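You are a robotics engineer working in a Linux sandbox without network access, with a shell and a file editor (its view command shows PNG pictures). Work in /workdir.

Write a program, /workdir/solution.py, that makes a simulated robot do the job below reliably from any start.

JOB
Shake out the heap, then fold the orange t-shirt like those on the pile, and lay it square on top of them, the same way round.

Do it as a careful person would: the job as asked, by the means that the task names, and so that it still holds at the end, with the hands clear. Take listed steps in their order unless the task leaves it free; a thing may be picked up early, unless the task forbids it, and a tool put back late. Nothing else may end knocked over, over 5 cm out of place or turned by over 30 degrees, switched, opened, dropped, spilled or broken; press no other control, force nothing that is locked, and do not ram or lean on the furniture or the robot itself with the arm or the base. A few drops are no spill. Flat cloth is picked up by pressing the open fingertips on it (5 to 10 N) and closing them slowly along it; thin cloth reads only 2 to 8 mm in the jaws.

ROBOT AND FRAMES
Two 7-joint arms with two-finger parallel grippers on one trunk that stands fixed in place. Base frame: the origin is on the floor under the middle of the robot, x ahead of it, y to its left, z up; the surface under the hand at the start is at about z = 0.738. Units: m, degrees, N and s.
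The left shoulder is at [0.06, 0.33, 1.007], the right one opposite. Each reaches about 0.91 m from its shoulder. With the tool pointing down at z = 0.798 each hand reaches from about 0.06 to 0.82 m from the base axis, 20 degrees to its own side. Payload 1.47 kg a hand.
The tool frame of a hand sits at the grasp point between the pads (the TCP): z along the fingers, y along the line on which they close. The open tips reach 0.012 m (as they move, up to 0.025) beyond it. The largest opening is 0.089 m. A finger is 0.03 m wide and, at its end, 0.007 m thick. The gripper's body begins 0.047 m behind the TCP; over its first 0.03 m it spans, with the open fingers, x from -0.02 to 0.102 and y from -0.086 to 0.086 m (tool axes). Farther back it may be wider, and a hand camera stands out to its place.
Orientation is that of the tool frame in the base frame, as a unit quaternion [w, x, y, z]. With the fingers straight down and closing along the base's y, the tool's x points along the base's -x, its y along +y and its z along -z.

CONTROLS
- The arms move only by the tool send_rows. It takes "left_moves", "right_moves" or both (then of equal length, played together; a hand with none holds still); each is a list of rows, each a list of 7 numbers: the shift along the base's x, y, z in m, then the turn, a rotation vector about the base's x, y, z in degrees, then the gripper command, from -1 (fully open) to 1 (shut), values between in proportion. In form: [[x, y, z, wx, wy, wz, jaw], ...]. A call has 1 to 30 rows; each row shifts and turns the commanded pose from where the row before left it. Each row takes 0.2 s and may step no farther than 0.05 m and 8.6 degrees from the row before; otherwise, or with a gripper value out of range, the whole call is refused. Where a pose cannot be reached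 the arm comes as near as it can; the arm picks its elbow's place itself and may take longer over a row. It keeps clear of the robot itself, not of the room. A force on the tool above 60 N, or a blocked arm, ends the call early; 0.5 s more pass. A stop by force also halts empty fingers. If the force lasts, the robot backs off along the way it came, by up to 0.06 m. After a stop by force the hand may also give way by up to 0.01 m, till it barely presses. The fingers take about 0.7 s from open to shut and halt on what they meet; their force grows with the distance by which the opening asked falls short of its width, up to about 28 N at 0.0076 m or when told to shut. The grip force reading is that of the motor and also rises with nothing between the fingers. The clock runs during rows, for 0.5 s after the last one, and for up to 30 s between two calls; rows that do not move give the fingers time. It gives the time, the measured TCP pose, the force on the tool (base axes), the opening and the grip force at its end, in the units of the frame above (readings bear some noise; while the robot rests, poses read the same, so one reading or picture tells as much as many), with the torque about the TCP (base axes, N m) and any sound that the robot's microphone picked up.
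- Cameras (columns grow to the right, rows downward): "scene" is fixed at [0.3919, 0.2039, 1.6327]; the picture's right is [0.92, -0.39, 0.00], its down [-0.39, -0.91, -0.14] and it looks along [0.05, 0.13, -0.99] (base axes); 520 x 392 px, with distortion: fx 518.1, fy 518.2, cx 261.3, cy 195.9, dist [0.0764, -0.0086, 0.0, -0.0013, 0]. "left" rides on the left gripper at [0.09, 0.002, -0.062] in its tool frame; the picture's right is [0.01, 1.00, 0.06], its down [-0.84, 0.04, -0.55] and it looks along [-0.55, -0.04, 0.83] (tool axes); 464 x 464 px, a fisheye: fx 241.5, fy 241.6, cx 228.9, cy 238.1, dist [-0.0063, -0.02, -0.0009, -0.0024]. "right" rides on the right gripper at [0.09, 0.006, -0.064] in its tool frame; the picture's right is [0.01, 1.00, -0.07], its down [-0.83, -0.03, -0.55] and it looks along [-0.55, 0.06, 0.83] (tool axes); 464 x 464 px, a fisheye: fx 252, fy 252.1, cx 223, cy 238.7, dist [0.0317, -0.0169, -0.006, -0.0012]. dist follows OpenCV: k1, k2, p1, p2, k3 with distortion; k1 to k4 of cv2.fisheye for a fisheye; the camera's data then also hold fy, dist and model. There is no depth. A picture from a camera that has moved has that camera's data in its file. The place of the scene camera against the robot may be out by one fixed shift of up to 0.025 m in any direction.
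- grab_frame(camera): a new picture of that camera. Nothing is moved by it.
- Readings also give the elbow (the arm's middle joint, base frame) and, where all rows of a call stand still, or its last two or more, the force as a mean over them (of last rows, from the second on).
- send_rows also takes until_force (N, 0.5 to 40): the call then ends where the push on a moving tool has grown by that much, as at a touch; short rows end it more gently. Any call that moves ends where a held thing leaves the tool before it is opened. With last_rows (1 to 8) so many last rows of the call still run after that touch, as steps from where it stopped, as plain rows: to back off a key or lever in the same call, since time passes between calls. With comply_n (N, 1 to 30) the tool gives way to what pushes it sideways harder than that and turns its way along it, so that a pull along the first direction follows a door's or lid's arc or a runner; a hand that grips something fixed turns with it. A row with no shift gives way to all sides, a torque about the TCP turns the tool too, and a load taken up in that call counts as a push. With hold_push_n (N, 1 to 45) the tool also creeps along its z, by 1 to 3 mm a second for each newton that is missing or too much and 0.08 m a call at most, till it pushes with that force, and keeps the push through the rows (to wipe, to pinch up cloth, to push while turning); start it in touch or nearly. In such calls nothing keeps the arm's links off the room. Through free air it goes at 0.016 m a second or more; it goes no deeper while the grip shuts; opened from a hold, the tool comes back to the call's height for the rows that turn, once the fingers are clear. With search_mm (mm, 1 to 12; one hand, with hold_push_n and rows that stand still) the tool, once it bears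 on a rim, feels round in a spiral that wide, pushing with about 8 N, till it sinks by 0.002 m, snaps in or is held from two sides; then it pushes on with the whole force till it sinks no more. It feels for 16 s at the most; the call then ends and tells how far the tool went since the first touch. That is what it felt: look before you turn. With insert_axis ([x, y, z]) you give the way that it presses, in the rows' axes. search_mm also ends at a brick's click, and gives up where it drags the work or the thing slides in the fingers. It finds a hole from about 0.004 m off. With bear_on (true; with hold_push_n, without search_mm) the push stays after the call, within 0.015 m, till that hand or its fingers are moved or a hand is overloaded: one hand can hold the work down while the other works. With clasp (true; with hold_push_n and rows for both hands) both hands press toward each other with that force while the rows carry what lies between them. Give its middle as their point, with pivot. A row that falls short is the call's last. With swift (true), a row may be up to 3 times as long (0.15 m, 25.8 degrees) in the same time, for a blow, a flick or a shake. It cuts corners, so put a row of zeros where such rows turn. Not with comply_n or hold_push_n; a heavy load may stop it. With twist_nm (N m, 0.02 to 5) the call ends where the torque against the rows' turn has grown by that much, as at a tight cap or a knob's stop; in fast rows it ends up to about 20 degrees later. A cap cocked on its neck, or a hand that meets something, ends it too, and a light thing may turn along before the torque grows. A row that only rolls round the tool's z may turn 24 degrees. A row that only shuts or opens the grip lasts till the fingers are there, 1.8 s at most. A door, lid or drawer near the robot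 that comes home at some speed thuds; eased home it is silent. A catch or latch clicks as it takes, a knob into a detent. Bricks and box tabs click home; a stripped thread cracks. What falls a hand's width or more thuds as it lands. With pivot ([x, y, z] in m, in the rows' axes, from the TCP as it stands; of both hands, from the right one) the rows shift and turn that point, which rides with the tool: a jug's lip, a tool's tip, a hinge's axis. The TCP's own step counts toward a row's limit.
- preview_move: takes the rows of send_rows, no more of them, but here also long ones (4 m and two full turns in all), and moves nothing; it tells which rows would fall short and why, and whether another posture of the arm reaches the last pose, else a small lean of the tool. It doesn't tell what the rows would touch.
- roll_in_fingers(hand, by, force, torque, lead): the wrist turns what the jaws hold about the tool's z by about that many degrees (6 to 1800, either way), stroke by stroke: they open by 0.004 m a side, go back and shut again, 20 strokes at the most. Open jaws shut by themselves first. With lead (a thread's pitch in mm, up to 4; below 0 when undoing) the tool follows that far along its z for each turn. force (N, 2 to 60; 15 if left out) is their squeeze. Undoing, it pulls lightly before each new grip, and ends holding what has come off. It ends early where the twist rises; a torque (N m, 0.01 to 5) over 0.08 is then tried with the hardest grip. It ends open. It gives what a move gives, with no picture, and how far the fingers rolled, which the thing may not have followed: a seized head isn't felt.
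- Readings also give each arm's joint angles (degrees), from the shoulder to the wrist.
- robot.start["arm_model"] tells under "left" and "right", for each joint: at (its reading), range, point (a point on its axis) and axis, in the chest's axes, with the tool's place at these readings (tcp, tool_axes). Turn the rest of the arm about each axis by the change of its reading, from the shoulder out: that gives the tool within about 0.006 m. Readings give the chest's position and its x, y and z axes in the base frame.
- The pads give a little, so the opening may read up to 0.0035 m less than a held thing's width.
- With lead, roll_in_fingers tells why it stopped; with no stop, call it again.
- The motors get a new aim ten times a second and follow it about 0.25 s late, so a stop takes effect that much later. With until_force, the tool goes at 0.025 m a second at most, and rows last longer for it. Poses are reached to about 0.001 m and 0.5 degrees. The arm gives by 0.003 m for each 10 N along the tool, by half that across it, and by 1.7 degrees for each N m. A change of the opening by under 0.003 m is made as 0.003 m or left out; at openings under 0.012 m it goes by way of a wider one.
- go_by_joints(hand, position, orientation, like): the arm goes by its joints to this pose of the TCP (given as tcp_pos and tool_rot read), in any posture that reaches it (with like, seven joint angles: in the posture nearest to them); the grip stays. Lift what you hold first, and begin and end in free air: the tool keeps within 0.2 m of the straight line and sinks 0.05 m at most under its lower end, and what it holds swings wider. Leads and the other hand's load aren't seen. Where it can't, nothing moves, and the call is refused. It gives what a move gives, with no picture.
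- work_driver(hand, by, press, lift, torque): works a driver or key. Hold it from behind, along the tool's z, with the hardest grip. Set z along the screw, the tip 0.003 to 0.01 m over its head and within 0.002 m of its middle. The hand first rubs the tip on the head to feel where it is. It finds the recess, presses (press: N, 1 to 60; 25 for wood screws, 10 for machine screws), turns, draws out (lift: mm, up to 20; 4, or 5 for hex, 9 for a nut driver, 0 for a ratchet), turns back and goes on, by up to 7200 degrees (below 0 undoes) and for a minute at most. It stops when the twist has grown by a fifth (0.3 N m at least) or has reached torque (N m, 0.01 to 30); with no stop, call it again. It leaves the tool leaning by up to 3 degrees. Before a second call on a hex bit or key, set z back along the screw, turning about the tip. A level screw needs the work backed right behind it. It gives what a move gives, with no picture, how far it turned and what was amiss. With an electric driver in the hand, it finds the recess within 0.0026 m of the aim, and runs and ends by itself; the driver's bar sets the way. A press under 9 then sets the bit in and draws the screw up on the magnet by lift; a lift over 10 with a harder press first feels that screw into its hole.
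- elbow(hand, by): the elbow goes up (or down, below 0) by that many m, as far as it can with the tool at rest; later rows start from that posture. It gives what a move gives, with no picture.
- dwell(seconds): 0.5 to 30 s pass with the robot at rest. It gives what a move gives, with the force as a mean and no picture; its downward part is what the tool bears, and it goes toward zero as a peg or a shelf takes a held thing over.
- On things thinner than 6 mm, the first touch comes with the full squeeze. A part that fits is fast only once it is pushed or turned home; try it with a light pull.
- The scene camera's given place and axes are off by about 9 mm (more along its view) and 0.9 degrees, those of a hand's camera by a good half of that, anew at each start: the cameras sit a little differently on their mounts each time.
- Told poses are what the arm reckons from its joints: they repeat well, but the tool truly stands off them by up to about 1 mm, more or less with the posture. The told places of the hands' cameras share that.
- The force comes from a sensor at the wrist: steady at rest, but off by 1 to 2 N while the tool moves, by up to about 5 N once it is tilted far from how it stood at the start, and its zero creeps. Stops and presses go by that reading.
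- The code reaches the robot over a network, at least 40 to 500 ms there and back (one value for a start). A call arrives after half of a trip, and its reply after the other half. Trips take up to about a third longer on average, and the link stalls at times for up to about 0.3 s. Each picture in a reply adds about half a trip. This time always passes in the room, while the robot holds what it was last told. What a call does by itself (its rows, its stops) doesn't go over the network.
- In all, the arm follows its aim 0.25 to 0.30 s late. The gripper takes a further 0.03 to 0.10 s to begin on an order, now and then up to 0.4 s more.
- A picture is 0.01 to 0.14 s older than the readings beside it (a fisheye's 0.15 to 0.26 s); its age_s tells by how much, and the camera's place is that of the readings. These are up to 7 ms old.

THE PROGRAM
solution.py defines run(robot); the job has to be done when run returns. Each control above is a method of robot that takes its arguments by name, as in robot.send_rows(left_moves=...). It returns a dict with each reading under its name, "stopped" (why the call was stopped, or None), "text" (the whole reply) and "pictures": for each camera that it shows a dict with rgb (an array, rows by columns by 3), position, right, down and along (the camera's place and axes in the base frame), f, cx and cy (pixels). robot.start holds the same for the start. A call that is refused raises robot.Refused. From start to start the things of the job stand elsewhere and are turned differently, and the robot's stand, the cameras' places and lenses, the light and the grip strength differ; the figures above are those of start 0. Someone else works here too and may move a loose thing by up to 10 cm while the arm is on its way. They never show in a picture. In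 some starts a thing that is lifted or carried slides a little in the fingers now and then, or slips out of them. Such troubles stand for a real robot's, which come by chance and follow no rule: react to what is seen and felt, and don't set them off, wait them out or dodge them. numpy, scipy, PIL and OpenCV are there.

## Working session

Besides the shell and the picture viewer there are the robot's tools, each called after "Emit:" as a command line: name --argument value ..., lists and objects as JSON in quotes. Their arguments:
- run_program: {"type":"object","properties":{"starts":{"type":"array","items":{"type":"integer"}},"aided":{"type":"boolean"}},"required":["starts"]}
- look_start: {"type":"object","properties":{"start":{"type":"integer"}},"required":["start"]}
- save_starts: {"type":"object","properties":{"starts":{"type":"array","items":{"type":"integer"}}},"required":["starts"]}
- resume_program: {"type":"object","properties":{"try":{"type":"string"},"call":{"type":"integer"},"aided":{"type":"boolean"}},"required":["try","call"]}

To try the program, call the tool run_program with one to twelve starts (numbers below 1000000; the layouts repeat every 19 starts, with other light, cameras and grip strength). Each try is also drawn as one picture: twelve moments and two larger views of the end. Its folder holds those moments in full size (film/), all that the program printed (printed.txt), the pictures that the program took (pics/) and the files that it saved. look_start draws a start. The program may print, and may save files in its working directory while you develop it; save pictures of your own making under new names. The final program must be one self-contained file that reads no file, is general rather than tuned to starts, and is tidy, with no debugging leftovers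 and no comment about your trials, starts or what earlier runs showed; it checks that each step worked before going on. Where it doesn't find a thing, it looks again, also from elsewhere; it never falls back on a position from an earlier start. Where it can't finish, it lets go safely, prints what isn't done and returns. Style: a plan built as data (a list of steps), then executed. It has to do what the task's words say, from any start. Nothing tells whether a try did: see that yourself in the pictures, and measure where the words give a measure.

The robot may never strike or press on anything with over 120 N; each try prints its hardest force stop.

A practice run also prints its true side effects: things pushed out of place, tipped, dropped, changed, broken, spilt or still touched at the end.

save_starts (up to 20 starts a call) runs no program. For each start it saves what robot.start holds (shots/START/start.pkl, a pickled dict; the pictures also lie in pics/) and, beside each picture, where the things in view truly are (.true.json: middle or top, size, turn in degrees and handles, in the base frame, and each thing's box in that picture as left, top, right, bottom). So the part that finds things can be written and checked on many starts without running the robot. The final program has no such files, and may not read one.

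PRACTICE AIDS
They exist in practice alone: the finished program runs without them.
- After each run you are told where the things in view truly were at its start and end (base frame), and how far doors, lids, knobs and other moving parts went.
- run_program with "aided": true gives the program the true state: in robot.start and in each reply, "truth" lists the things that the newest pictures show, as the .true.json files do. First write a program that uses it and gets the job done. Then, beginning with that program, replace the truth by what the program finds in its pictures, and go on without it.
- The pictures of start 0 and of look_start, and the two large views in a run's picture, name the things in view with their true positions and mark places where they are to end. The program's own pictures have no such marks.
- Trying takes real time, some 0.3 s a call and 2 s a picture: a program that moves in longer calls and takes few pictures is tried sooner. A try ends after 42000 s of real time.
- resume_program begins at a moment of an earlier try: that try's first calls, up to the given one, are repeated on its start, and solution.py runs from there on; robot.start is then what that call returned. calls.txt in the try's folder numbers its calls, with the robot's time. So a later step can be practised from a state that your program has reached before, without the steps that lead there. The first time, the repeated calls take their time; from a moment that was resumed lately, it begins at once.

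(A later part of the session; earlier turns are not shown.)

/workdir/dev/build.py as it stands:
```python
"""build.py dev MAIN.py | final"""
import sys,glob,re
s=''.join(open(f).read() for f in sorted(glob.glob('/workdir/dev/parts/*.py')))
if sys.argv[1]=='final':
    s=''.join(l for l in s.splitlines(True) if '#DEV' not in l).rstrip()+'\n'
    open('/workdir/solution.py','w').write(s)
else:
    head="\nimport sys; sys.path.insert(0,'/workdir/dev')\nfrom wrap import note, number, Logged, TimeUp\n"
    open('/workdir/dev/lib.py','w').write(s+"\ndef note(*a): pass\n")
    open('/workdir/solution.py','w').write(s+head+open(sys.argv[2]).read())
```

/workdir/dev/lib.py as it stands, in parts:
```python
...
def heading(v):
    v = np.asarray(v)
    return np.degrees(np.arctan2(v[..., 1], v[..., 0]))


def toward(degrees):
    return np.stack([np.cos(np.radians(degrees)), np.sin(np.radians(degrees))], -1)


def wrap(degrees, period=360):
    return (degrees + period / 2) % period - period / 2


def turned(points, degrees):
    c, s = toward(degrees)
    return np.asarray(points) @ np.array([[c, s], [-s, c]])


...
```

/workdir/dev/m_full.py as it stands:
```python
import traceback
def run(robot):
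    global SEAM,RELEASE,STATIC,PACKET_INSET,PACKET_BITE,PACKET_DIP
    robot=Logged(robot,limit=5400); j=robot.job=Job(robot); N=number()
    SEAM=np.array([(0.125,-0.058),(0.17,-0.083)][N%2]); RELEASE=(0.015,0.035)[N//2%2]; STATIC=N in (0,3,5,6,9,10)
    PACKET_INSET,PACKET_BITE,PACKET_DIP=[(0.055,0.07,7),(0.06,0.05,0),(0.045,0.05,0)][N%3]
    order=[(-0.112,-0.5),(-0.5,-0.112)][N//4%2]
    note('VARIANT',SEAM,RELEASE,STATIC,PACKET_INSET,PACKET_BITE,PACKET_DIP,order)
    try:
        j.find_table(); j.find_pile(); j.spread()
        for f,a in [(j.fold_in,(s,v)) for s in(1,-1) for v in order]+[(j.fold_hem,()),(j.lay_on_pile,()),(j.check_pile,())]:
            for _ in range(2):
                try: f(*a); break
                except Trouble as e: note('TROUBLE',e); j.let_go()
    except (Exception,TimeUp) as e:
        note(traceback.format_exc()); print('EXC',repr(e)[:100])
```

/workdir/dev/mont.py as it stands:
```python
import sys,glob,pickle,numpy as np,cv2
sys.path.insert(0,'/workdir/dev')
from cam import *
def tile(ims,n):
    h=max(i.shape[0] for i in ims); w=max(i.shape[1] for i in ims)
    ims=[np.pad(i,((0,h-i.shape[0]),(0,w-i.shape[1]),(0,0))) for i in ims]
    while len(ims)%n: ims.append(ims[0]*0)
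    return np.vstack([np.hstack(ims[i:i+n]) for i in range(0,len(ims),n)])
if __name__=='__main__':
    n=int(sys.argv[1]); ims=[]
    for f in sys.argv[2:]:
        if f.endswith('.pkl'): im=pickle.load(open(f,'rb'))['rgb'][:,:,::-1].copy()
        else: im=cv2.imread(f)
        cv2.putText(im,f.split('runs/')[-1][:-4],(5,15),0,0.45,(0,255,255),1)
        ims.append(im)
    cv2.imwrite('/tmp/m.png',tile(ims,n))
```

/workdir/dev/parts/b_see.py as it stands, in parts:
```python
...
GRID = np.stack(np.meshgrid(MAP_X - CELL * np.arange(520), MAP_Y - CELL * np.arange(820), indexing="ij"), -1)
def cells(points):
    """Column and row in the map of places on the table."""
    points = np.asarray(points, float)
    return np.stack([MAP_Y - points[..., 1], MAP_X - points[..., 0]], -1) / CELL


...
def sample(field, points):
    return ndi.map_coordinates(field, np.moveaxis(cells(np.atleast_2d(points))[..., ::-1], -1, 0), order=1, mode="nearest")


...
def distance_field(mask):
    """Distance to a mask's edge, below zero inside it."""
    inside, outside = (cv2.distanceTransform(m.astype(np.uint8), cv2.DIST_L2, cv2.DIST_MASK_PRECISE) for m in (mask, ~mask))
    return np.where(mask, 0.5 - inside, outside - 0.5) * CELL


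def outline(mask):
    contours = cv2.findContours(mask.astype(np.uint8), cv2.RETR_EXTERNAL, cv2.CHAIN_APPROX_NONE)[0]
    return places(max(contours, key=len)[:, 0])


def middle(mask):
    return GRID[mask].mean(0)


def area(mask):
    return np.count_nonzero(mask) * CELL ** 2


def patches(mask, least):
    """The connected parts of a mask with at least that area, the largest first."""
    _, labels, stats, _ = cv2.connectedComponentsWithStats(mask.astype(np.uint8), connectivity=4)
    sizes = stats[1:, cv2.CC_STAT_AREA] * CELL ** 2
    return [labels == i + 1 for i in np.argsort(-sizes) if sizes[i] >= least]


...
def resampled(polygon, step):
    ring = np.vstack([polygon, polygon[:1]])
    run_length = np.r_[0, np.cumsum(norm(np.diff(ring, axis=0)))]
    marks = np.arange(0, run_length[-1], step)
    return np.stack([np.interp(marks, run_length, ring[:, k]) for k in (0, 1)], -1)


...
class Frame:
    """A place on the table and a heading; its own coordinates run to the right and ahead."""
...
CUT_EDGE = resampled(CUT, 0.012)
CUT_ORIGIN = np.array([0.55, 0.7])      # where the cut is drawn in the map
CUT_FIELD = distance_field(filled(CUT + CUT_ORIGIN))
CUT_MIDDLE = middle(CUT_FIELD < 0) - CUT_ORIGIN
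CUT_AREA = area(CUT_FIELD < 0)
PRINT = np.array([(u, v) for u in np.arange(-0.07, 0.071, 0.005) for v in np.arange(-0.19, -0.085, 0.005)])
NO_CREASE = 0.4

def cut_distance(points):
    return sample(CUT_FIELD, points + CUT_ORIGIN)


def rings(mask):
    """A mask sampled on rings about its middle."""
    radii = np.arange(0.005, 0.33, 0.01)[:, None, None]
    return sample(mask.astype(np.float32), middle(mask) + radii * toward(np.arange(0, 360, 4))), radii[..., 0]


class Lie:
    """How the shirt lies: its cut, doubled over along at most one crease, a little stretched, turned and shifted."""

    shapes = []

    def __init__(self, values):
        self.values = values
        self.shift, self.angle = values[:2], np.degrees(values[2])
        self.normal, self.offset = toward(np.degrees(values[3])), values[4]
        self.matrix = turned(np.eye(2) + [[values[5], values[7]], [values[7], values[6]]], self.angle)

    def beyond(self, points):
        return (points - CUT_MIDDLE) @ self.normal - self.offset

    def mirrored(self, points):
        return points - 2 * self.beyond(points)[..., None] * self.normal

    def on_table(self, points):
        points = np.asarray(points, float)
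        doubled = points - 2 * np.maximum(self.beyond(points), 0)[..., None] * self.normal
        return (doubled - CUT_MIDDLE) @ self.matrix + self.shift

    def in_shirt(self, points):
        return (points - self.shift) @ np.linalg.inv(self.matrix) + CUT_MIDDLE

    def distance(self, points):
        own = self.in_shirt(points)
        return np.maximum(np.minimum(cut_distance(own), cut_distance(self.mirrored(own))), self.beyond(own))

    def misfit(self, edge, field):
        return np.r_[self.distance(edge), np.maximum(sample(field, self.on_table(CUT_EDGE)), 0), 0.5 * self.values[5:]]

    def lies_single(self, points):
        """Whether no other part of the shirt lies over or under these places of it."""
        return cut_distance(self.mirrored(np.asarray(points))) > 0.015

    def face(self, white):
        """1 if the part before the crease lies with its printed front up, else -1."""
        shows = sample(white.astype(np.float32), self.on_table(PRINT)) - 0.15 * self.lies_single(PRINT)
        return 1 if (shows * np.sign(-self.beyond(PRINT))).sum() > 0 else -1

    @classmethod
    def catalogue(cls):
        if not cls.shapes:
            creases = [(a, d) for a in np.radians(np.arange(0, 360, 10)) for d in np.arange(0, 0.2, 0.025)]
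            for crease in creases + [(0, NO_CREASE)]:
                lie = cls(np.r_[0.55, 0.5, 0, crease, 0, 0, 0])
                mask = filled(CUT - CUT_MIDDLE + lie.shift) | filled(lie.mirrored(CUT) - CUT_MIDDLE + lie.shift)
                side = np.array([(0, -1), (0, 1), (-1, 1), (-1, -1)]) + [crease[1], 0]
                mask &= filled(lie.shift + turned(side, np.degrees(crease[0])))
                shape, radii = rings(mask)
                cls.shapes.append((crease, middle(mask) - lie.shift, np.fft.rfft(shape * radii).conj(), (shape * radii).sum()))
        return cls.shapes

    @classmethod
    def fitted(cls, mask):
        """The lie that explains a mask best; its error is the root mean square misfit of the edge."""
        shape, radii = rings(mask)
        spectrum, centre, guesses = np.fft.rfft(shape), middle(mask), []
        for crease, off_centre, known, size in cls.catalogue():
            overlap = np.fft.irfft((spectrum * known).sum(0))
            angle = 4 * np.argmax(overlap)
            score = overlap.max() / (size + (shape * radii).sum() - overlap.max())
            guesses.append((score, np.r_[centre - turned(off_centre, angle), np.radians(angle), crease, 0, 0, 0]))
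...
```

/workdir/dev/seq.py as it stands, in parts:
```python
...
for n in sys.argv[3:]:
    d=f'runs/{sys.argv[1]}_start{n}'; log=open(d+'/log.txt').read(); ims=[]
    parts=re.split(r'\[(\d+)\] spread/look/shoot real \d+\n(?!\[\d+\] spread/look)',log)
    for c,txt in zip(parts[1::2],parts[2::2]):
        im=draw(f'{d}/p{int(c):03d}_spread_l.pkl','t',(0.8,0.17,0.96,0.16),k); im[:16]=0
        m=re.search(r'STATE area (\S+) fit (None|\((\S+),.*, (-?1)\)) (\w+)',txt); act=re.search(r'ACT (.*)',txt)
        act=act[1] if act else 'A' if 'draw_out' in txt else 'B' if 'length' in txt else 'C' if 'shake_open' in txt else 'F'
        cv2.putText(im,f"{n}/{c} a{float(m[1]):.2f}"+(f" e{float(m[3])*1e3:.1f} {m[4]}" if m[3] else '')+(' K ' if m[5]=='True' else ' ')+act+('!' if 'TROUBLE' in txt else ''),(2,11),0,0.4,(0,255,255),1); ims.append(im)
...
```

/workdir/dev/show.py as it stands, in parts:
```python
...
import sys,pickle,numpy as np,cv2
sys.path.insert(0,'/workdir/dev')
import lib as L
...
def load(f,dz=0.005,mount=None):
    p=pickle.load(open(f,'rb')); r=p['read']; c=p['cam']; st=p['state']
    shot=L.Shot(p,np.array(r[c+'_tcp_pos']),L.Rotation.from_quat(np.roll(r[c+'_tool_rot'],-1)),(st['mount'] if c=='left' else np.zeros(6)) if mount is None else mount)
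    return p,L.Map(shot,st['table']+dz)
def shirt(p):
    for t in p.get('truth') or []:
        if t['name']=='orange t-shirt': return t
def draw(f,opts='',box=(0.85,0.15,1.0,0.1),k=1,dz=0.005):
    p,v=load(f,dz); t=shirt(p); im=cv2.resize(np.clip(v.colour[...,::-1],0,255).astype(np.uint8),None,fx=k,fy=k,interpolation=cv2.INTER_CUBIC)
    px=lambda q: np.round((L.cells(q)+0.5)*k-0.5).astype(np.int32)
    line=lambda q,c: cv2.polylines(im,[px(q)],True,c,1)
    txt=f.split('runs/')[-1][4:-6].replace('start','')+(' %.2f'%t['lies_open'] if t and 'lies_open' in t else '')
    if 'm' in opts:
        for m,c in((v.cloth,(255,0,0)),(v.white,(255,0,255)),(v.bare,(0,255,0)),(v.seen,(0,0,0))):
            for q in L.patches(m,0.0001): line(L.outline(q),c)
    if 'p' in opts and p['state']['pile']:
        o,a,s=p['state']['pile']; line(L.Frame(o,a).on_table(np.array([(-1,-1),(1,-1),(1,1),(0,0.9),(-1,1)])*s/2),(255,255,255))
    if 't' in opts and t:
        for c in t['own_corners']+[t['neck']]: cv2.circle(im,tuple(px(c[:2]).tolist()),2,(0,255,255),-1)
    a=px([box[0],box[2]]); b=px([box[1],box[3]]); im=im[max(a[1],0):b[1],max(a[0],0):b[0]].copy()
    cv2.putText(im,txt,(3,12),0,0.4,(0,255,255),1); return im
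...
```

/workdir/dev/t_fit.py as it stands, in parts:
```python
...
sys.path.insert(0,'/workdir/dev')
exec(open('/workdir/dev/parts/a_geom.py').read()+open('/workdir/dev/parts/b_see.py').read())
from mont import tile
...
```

View /tmp/m.png

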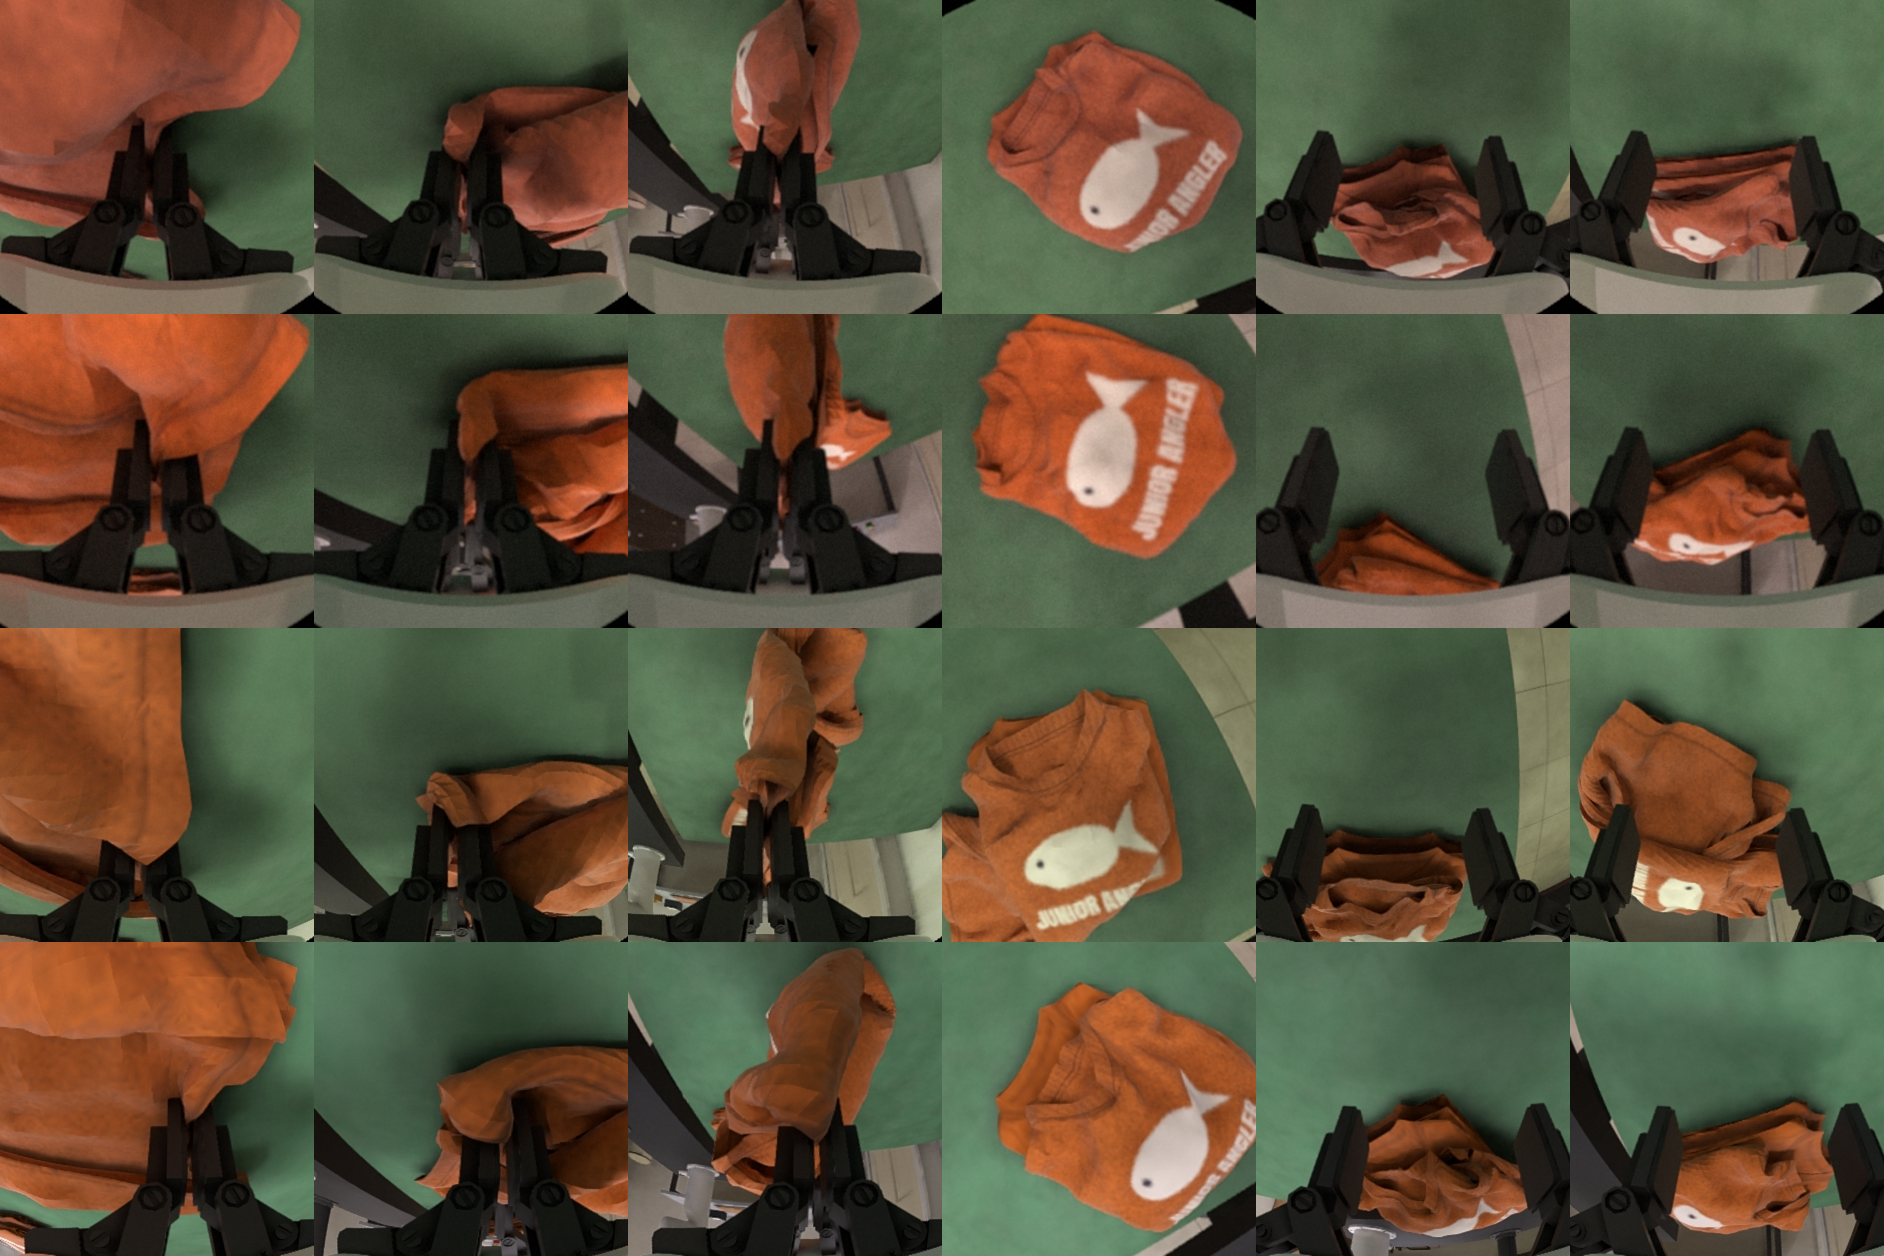

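View /workdir/runs/006_start0/film.png

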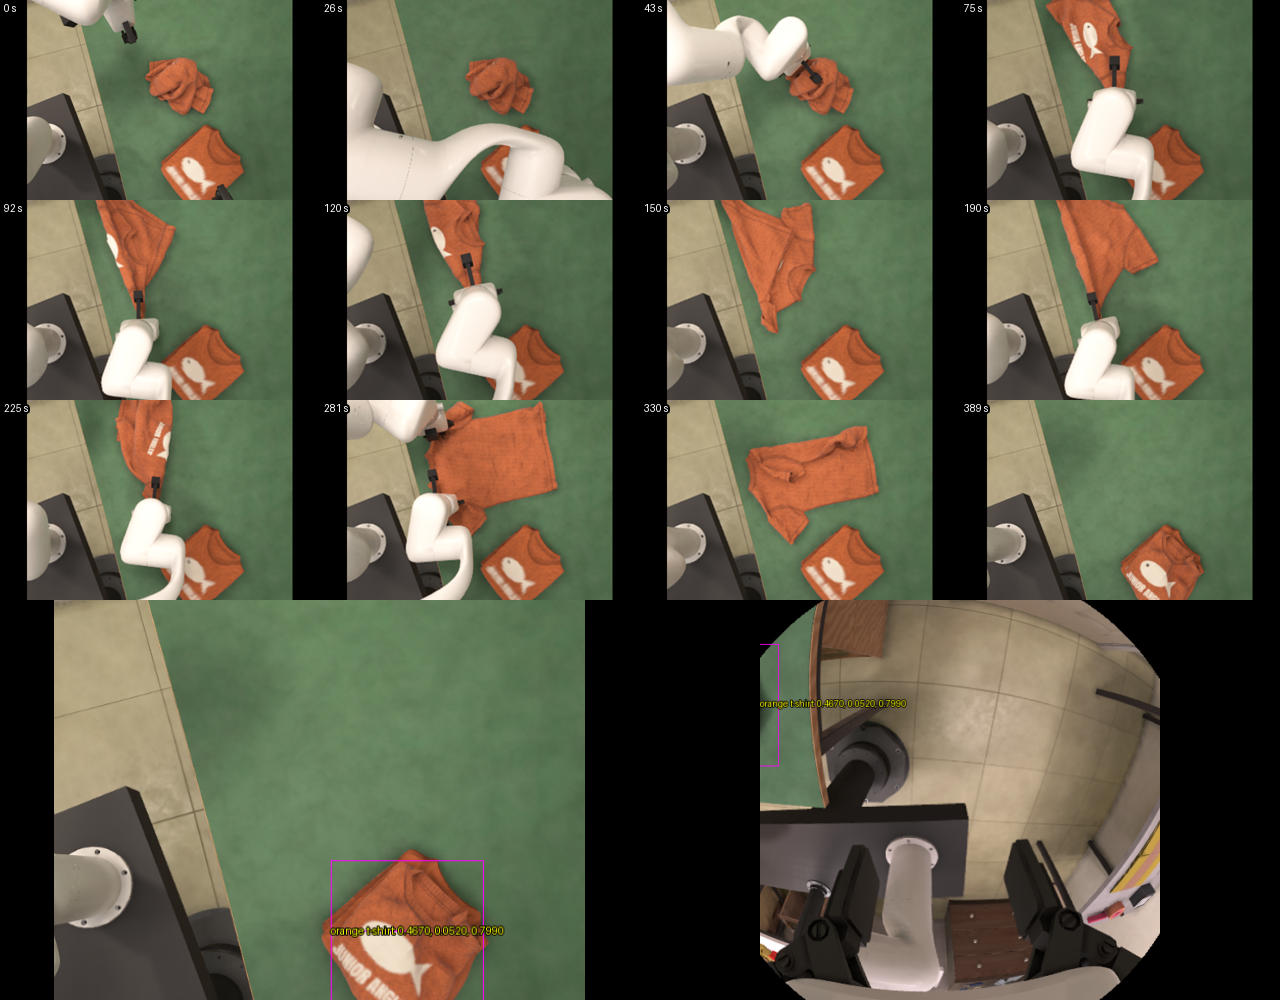

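```bash
cd /workdir; python3 - <<'E'
p='dev/parts/b_see.py'; s=open(p).read()
i=s.index('class Lie:')
s=s[:i]+'''class Lie:
    """How the shirt lies: its cut, less what is doubled over beyond one crease, a little stretched, turned and shifted."""

    shapes = []

    def __init__(self, values, error=None):
        self.shift, self.angle, self.error = values[:2], np.degrees(values[2]), error
        self.normal, self.offset = toward(np.degrees(values[3])), values[4]
        self.matrix = turned(np.eye(2) + [[values[5], values[7]], [values[7], values[6]]], self.angle)
        self.values = values  #DEV

    def beyond(self, points):
        return (points - CUT_MIDDLE) @ self.normal - self.offset

    def on_table(self, points):
        return (np.asarray(points, float) - CUT_MIDDLE) @ self.matrix + self.shift

    def in_shirt(self, points):
        return (points - self.shift) @ np.linalg.inv(self.matrix) + CUT_MIDDLE

    @classmethod
    def misfit(cls, values, edge, field):
        lie = cls(values)
        own = lie.in_shirt(edge)
        uncovered = np.minimum(sample(field, lie.on_table(CUT_EDGE)), -lie.beyond(CUT_EDGE))
        return np.r_[np.maximum(cut_distance(own), lie.beyond(own)), np.maximum(uncovered, 0), 0.5 * values[5:]]

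    @classmethod
    def catalogue(cls):
        if not cls.shapes:
            creases = [(a, d) for a in np.radians(np.arange(0, 360, 15)) for d in np.arange(0.02, 0.18, 0.03)]
            for crease in creases + [(0, NO_CREASE)]:
                mask = (CUT_FIELD < 0) & (cls(np.r_[0, 0, 0, crease, 0, 0, 0]).beyond(GRID - CUT_ORIGIN) < 0)
                shape, radii = rings(mask)
                off_centre = middle(mask) - CUT_ORIGIN - CUT_MIDDLE
                cls.shapes.append((crease, off_centre, np.fft.rfft(shape * radii).conj(), (shape * radii).sum()))
        return cls.shapes

    @classmethod
    def fitted(cls, mask):
        """The lie that explains a mask best; its error is the root mean square misfit of the edge."""
        shape, radii = rings(mask)
        spectrum, centre, guesses = np.fft.rfft(shape), middle(mask), []
        for crease, off_centre, known, size in cls.catalogue():
            overlap = np.fft.irfft((spectrum * known).sum(0))
            angle = 4 * np.argmax(overlap)
            score = overlap.max() / (size + (shape * radii).sum() - overlap.max())
            guesses.append((score, np.r_[centre - turned(off_centre, angle), np.radians(angle), crease, 0, 0, 0]))
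        edge, field = resampled(outline(mask), 0.008), distance_field(mask)
        best = min((least_squares(cls.misfit, guess, args=(edge, field), loss="soft_l1", f_scale=0.004,
                                  x_scale=[1, 1, 5, 5, 1, 5, 5, 5], max_nfev=30)
                    for _, guess in sorted(guesses, key=lambda g: -g[0])[:12]), key=lambda found: found.cost)
        return cls(best.x, np.sqrt(np.sum(best.fun ** 2) / len(edge)))


'''
s=s.replace('''PRINT = np.array([(u, v) for u in np.arange(-0.07, 0.071, 0.005) for v in np.arange(-0.19, -0.085, 0.005)])
''','')
open(p,'w').write(s)
E
python3 dev/build.py dev dev/m_full.py
cat > dev/t_fit2.py <<'E'
import sys,glob,re,numpy as np,cv2,pickle
sys.path.insert(0,'/workdir/dev')
from show import *
out=[];ims=[]
for d in sorted(glob.glob(f'runs/{sys.argv[1]}_start*')):
    log=open(d+'/log.txt').read(); parts=re.split(r'\[(\d+)\] spread/look/shoot real \d+\n(?!\[\d+\] spread/look)',log); prev=''
    for c,txt in zip(parts[1::2],parts[2::2]):
        f=f'{d}/p{int(c):03d}_spread_l.pkl'; p,v=load(f); t=shirt(p); o,a,s=p['state']['pile']
        m=L.patches(v.cloth&~(abs(L.Frame(o,a).own(L.GRID))<s/2+0.012).all(-1),0.012)[0]; A=L.area(m)/L.CUT_AREA
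        two='shake_open' in prev; prev=txt
        if A<0.52: continue
        lie=L.Lie.fitted(m); own=np.array(t['own_corners']+[t['neck']])[:,:2]; q=lie.in_shirt(own)
        out.append((A,lie.error*1e3,q[4]*1e3,np.sign(q[2,0]),L.area(v.white&m)*1e4,L.wrap(L.heading(lie.normal)),lie.offset,two,f[14:-13]))
        k=0.5; im=draw(f,'t',(0.8,0.17,0.96,0.16),k); px=lambda q:np.round((L.cells(q)-L.cells([0.8,0.96]))*k).astype(np.int32)
        cv2.polylines(im,[px(lie.on_table(L.CUT_EDGE[lie.beyond(L.CUT_EDGE)<0]))],True,(255,255,0),1); cv2.putText(im,'%.2f %.1f'%out[-1][:2],(3,26),0,0.4,(255,255,255),1); ims.append((lie.error,im))
print(' | '.join('%.2f e%.1f n%d,%d f%+d w%.1f c%d%s'%(o[0],o[1],*o[2],o[3],o[4],o[5],'' if o[7] else ' A') for o in sorted(out,key=lambda o:o[1])))
cv2.imwrite('/tmp/m.png',tile([i for _,i in sorted(ims,key=lambda x:-x[0])][:32],9))
E
python3 dev/t_fit2.py 006
```

```text
0.67 e3.0 n-5,0 f+1 w23.4 c-46 | 0.72 e3.5 n9,-1 f-1 w0.0 c-132 | 0.69 e4.2 n-11,2 f+1 w31.4 c-45 | 0.73 e4.3 n1,2 f-1 w0.0 c-132 | 1.03 e4.5 n3,-11 f-1 w0.0 c87 | 1.00 e4.6 n10,-3 f-1 w0.0 c32 | 0.63 e4.6 n-4,0 f+1 w2.0 c-39 | 0.76 e4.7 n-12,0 f+1 w65.5 c-42 | 1.05 e4.8 n2,-6 f-1 w0.0 c20 | 1.03 e4.8 n2,-4 f-1 w0.0 c-10 | 0.68 e4.8 n-6,-1 f+1 w22.0 c-42 | 0.76 e4.9 n-11,-2 f+1 w66.9 c-44 | 0.71 e5.0 n-6,-1 f+1 w63.8 c-47 | 0.71 e5.0 n-11,1 f+1 w62.6 c-46 | 0.71 e5.1 n-3,1 f+1 w70.7 c-50 | 0.65 e5.1 n-10,0 f+1 w14.6 c-46 | 0.66 e5.1 n-4,1 f-1 w0.0 c-44 | 0.65 e5.2 n-13,0 f+1 w16.7 c-43 | 0.80 e5.3 n-19,-183 f-1 w0.0 c88 | 0.87 e5.4 n0,-180 f+1 w74.6 c90 | 0.83 e5.4 n-5,-214 f-1 w0.0 c89 | 0.75 e5.5 n4,-1 f-1 w0.0 c-129 | 0.68 e5.5 n-14,1 f+1 w17.0 c-42 | 0.64 e5.5 n10,0 f-1 w0.0 c-136 | 0.70 e5.6 n-7,0 f+1 w4.9 c-51 | 1.04 e5.6 n-4,-2 f-1 w0.0 c-9 | 0.99 e5.6 n18,-13 f-1 w0.0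 c100 | 0.80 e5.6 n-7,0 f+1 w70.1 c-49 | 0.65 e5.7 n2,4 f-1 w0.0 c-49 | 0.63 e5.7 n-20,1 f+1 w0.0 c-40 | 0.72 e5.7 n1,-3 f-1 w0.0 c-51 | 0.63 e5.8 n-15,0 f+1 w9.7 c-43 | 0.86 e5.9 n-4,-204 f-1 w0.0 c89 | 0.71 e5.9 n-5,-1 f+1 w49.9 c-48 | 0.85 e6.0 n-2,-207 f-1 w0.0 c89 | 0.64 e6.0 n-6,6 f-1 w0.0 c-48 | 0.89 e6.1 n4,-180 f+1 w68.7 c91 | 0.65 e6.1 n-13,0 f+1 w2.1 c-44 | 0.72 e6.1 n4,0 f+1 w29.3 c-127 | 0.78 e6.2 n-8,0 f+1 w73.6 c-50 | 1.03 e6.3 n-9,-3 f-1 w0.0 c-9 | 0.70 e6.4 n19,1 f-1 w0.0 c-134 | 0.64 e6.4 n-26,0 f+1 w0.5 c-42 | 0.67 e6.7 n-10,2 f+1 w26.2 c-47 | 0.65 e6.8 n-21,0 f+1 w2.1 c-42 | 0.68 e7.0 n2,1 f-1 w0.0 c-134 | 0.68 e7.1 n-11,-2 f+1 w0.1 c-49 | 0.75 e7.1 n-7,-1 f-1 w0.0 c-50 | 0.73 e7.2 n-14,-2 f-1 w0.0 c-47 | 0.63 e7.2 n-9,-2 f+1 w0.0 c-48 | 0.72 e7.2 n4,-2 f-1 w0.0 c-131 | 0.69 e7.3 n-12,0 f+1 w0.0 c-49 | 0.73 e7.6 n-6,1 f-1 w0.0 c-52 | 0.67 e7.7 n1,0 f-1 w0.0 c-51 | 0.71 e8.1 n-5,0 f+1 w66.0 c-50 | 0.58 e8.1 n-13,0 f-1 w0.0 c-33 | 0.71 e8.2 n6,0 f-1 w0.0 c-128 | 0.65 e8.3 n-1,0 f+1 w57.6 c-48 | 0.63 e9.0 n-6,1 f+1 w0.0 c-41 | 0.69 e9.1 n0,0 f-1 w0.0 c-50 | 0.65 e9.4 n-9,0 f+1 w55.0 c-53 | 0.63 e9.4 n-11,0 f+1 w0.0 c-53 | 0.74 e9.6 n-9,-205 f+1 w12.6 c85 | 0.59 e9.6 n0,-9 f-1 w0.0 c-146 | 0.69 e10.0 n-3,0 f+1 w16.7 c-49 | 0.65 e10.1 n0,1 f+1 w62.6 c-40 | 0.78 e10.6 n-9,-209 f+1 w31.1 c87 | 0.80 e11.9 n-3,-198 f+1 w35.8 c88 | 0.55 e12.6 n1,-2 f+1 w0.0 c-34 | 0.54 e14.9 n50,-68 f+1 w0.0 c-131 A | 0.55 e16.1 n-188,-175 f-1 w0.2 c30 | 0.53 e18.4 n63,-17 f+1 w62.8 c-136 A | 0.53 e19.3 n-80,-106 f-1 w67.4 c-30 A | 0.56 e22.2 n52,-104 f-1 w47.6 c-141 A | 0.55 e26.5 n42,-104 f-1 w0.0 c-88 A | 0.53 e32.9 n-6,24 f-1 w0.0 c-93 A
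```

View /tmp/m.png

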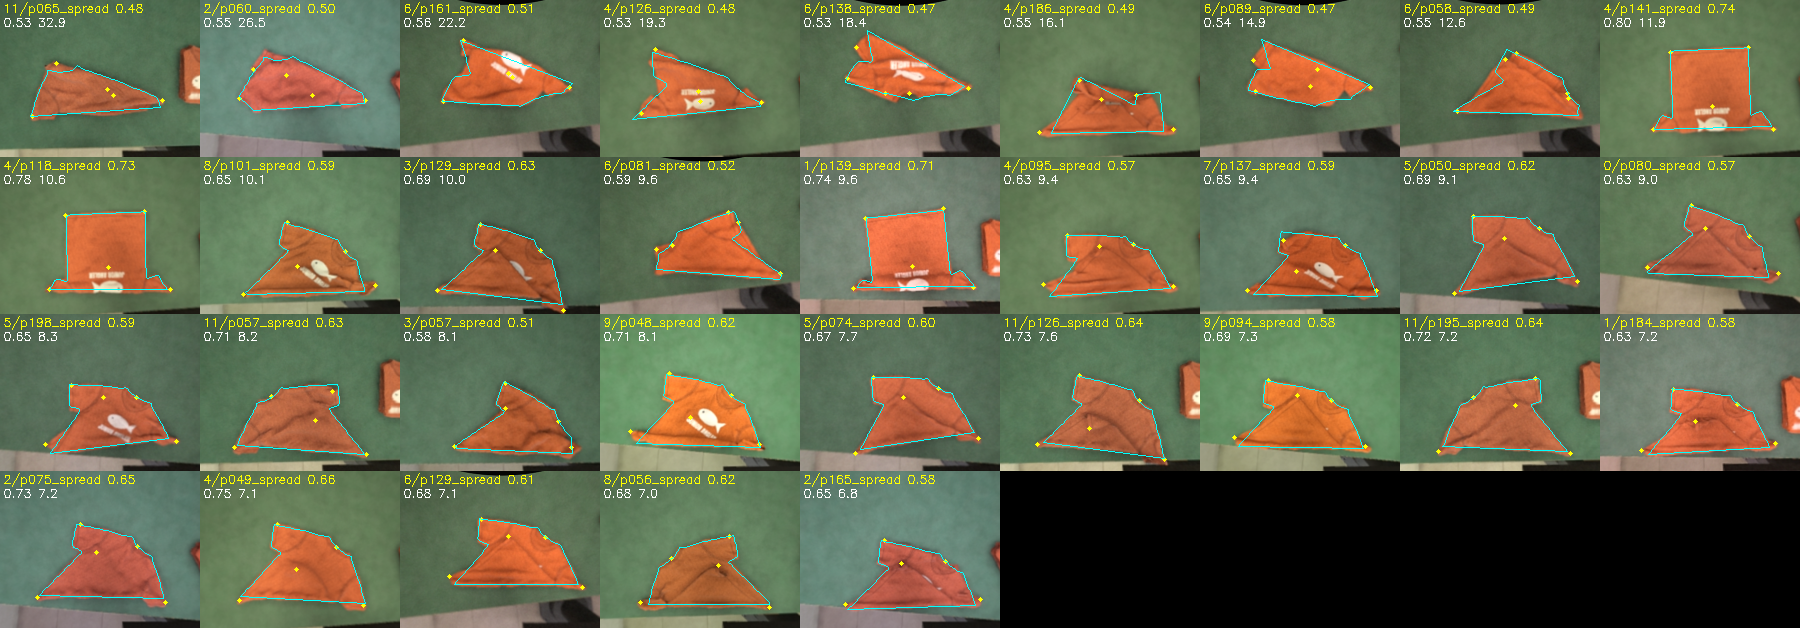

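```bash
cd /workdir/dev && wc -l parts/*.py *.py && cat parts/a_geom.py
```

```text
   182 parts/a_geom.py
   279 parts/b_see.py
    81 parts/c_survey.py
   260 parts/d_job.py
   120 base.py
    10 build.py
    38 cam.py
    36 chain.py
   804 lib.py
    16 m_full.py
    16 m_survey.py
    77 mock.py
    89 mock2.py
    16 mont.py
    15 seq.py
    28 show.py
    20 t_fit.py
    17 t_fit2.py
    20 tops.py
    51 vis.py
    41 wrap.py
  2216 total
"""Shake out a crumpled t-shirt, fold it like those on the pile and lay it on top of them."""
import cv2
import numpy as np
from scipy import ndimage as ndi
from scipy.optimize import least_squares
from scipy.spatial.transform import Rotation

HANDS = ("left", "right")
SHOULDER = {"left": np.array([0.06, 0.33, 1.007]), "right": np.array([0.06, -0.33, 1.007])}
WRIST_BACK, WRIST_SIDE = 0.247, 0.076   # from the TCP to the wrist, along and across the tool
EASY_REACH, FULL_REACH = 0.612, 0.638   # from the shoulder to the wrist
OPEN = 0.089
TIP = 0.0245                            # nearly shut fingertips, beyond the TCP
FINGER = 0.015                          # half a finger's width


class Trouble(Exception):
    """A step did not give what it should."""


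# ---------------------------------------------------------------- geometry

def norm(v):
    return np.linalg.norm(v, axis=-1)


def unit(v):
    v = np.asarray(v, float)
    return v / (norm(v)[..., None] + 1e-12)


def heading(v):
    v = np.asarray(v)
    return np.degrees(np.arctan2(v[..., 1], v[..., 0]))


def toward(degrees):
    return np.stack([np.cos(np.radians(degrees)), np.sin(np.radians(degrees))], -1)


def wrap(degrees, period=360):
    return (degrees + period / 2) % period - period / 2


def turned(points, degrees):
    c, s = toward(degrees)
    return np.asarray(points) @ np.array([[c, s], [-s, c]])


def at(xy, z):
    return np.array([xy[0], xy[1], z], float)


def azimuth(hand, point):
    return float(heading(np.asarray(point)[:2] - SHOULDER[hand][:2]))


def finger_axis(tilt):
    """Where the fingers point when they lean from straight down by the vector tilt (degrees)."""
    lean = np.radians(norm(tilt))[..., None]
    return np.concatenate([unit(tilt) * np.sin(lean), -np.cos(lean)], -1)


def tool_turn(yaw, tilt):
    """The tool's orientation with its camera side toward yaw and its fingers leaning by tilt."""
    c, s = toward(yaw)
    upright = Rotation.from_matrix([[c, s, 0], [s, -c, 0], [0, 0, -1]])
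    return Rotation.from_rotvec(np.radians([tilt[1], -tilt[0], 0])) * upright


def wrist_distance(hand, point, tilt):
    axis = finger_axis(np.asarray(tilt, float))
    flange = point - WRIST_BACK * axis - SHOULDER[hand]
    return norm(flange - WRIST_SIDE * unit(flange - axis * (flange * axis).sum(-1, keepdims=True)))


def tool_pose(hand, stance):
    """Pose for a stance (x, y, z, yaw, tilt x, tilt y), leaning outward as far as the reach needs."""
    point, outward = np.array(stance[:3]), azimuth(hand, stance)
    leans = np.arange(0, 80, 0.5)
    tilts = stance[4:] + leans[:, None] * toward(outward)
    reach = wrist_distance(hand, point, tilts)
    best = np.argmin(np.maximum(reach - EASY_REACH, 0) ** 2 + 4e-5 * leans)
    point[:2] -= max(reach[best] - FULL_REACH, 0) * toward(outward)
    return point, tool_turn(outward + np.clip(stance[3] - outward, -160, 160), tilts[best])


def way(to=None, by=None, yaw=None, tilt=None, gap=None, rows=1):
    """A waypoint of one hand; whatever is left out stays as it is."""
    return dict(to=to, by=by, yaw=yaw, tilt=tilt, gap=gap, rows=rows)


# ---------------------------------------------------------------- arms

class Arms:
    """Turns waypoints into rows and keeps track of what each hand was told."""

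    def __init__(self, robot):
        self.robot = robot
        self.reading = robot.start
        self.gap = {hand: OPEN for hand in HANDS}
        self.told, self.stance = {}, {}
        for hand in HANDS:
            self.adopt(hand)

    def place(self, hand):
        return np.array(self.reading[hand + "_tcp_pos"])

    def turn(self, hand):
        return Rotation.from_quat(np.roll(self.reading[hand + "_tool_rot"], -1))

    def width(self, hand):
        return self.reading[hand + "_grip_width"]

    def adopt(self, hand):
        """Take the measured pose as the commanded one."""
        point, turn = self.place(hand), self.turn(hand)
        side, _, axis = turn.as_matrix().T
        tilt = unit(axis[:2]) * np.degrees(np.arccos(np.clip(-axis[2], -1, 1)))
        yaw = heading(Rotation.from_rotvec(np.radians([-tilt[1], tilt[0], 0])).apply(side))
        outward = azimuth(hand, point)
        self.told[hand] = point, turn
        self.stance[hand] = np.r_[point, outward + wrap(yaw - outward), tilt]

    def aim(self, hand, point):
        stance = self.stance[hand].copy()
        for key, part in (("to", slice(0, 3)), ("yaw", 3), ("tilt", slice(4, 6))):
            if point[key] is not None:
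                stance[part] = point[key]
        if point["by"] is not None:
            stance[:3] += point["by"]
        return stance

    def rows_to(self, hand, goal, count):
        start = self.stance[hand]
        poses = [self.told[hand]] + [tool_pose(hand, start + (goal - start) * (i + 1) / count) for i in range(count)]
        jaw = np.clip(1 - 2 * self.gap[hand] / OPEN, -1, 1)
        return np.array([[*(b[0] - a[0]), *np.degrees((b[1] * a[1].inv()).as_rotvec()), jaw]
                         for a, b in zip(poses, poses[1:])])

    def go(self, ways, **options):
        """Lead the hands through their waypoints together; tells why the move was stopped, if it was."""
        longest, widest = (0.147, 25.0) if options.get("swift") else (0.049, 8.4)
        rows = {hand: [] for hand in ways}
        for points in zip(*ways.values()):
            goals = {hand: self.aim(hand, point) for hand, point in zip(ways, points)}
            self.gap.update({hand: point["gap"] for hand, point in zip(ways, points) if point["gap"] is not None})
            count = max(point["rows"] for point in points)
            while True:
                legs = {hand: self.rows_to(hand, goal, count) for hand, goal in goals.items()}
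                excess = max(max(norm(leg[:, :3]).max() / longest, norm(leg[:, 3:6]).max() / widest)
                             for leg in legs.values())
                if excess <= 1 or count > 120:
                    break
                count = max(count + 1, int(0.9 * count * excess))
            for hand, goal in goals.items():
                rows[hand] += legs[hand].tolist()
                self.stance[hand], self.told[hand] = goal, tool_pose(hand, goal)
        for first in range(0, max(map(len, rows.values())), 30):
            moves = {hand + "_moves": rows[hand][first:first + 30] for hand in ways}
            self.reading = self.robot.send_rows(**moves, **options)
            stopped = self.reading["stopped"]
            if stopped:
                break
        for hand in ways:
            if stopped or "out of reach" in self.reading["text"] or "hold_push_n" in options:
                self.adopt(hand)
            elif not options.get("swift") or np.abs(rows[hand][-1][:6]).max() < 1e-6:
                self.told[hand] = self.place(hand), self.turn(hand)
        return stopped

    def straighten(self, hand, point):
        """Go to a waypoint by the joints, with the elbow up and the wrist in the middle of its range."""
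        stance = self.aim(hand, point)
        place, turn = tool_pose(hand, stance)
        sign, outward = (1 if hand == "right" else -1), azimuth(hand, place)
        self.reading = self.robot.go_by_joints(
            hand=hand, position=place.tolist(), orientation=np.roll(turn.as_quat(), 1).tolist(),
            like=[sign * outward, 0, 0, 90, 0, 70, sign * (outward - float(stance[3]))])
        self.adopt(hand)
```

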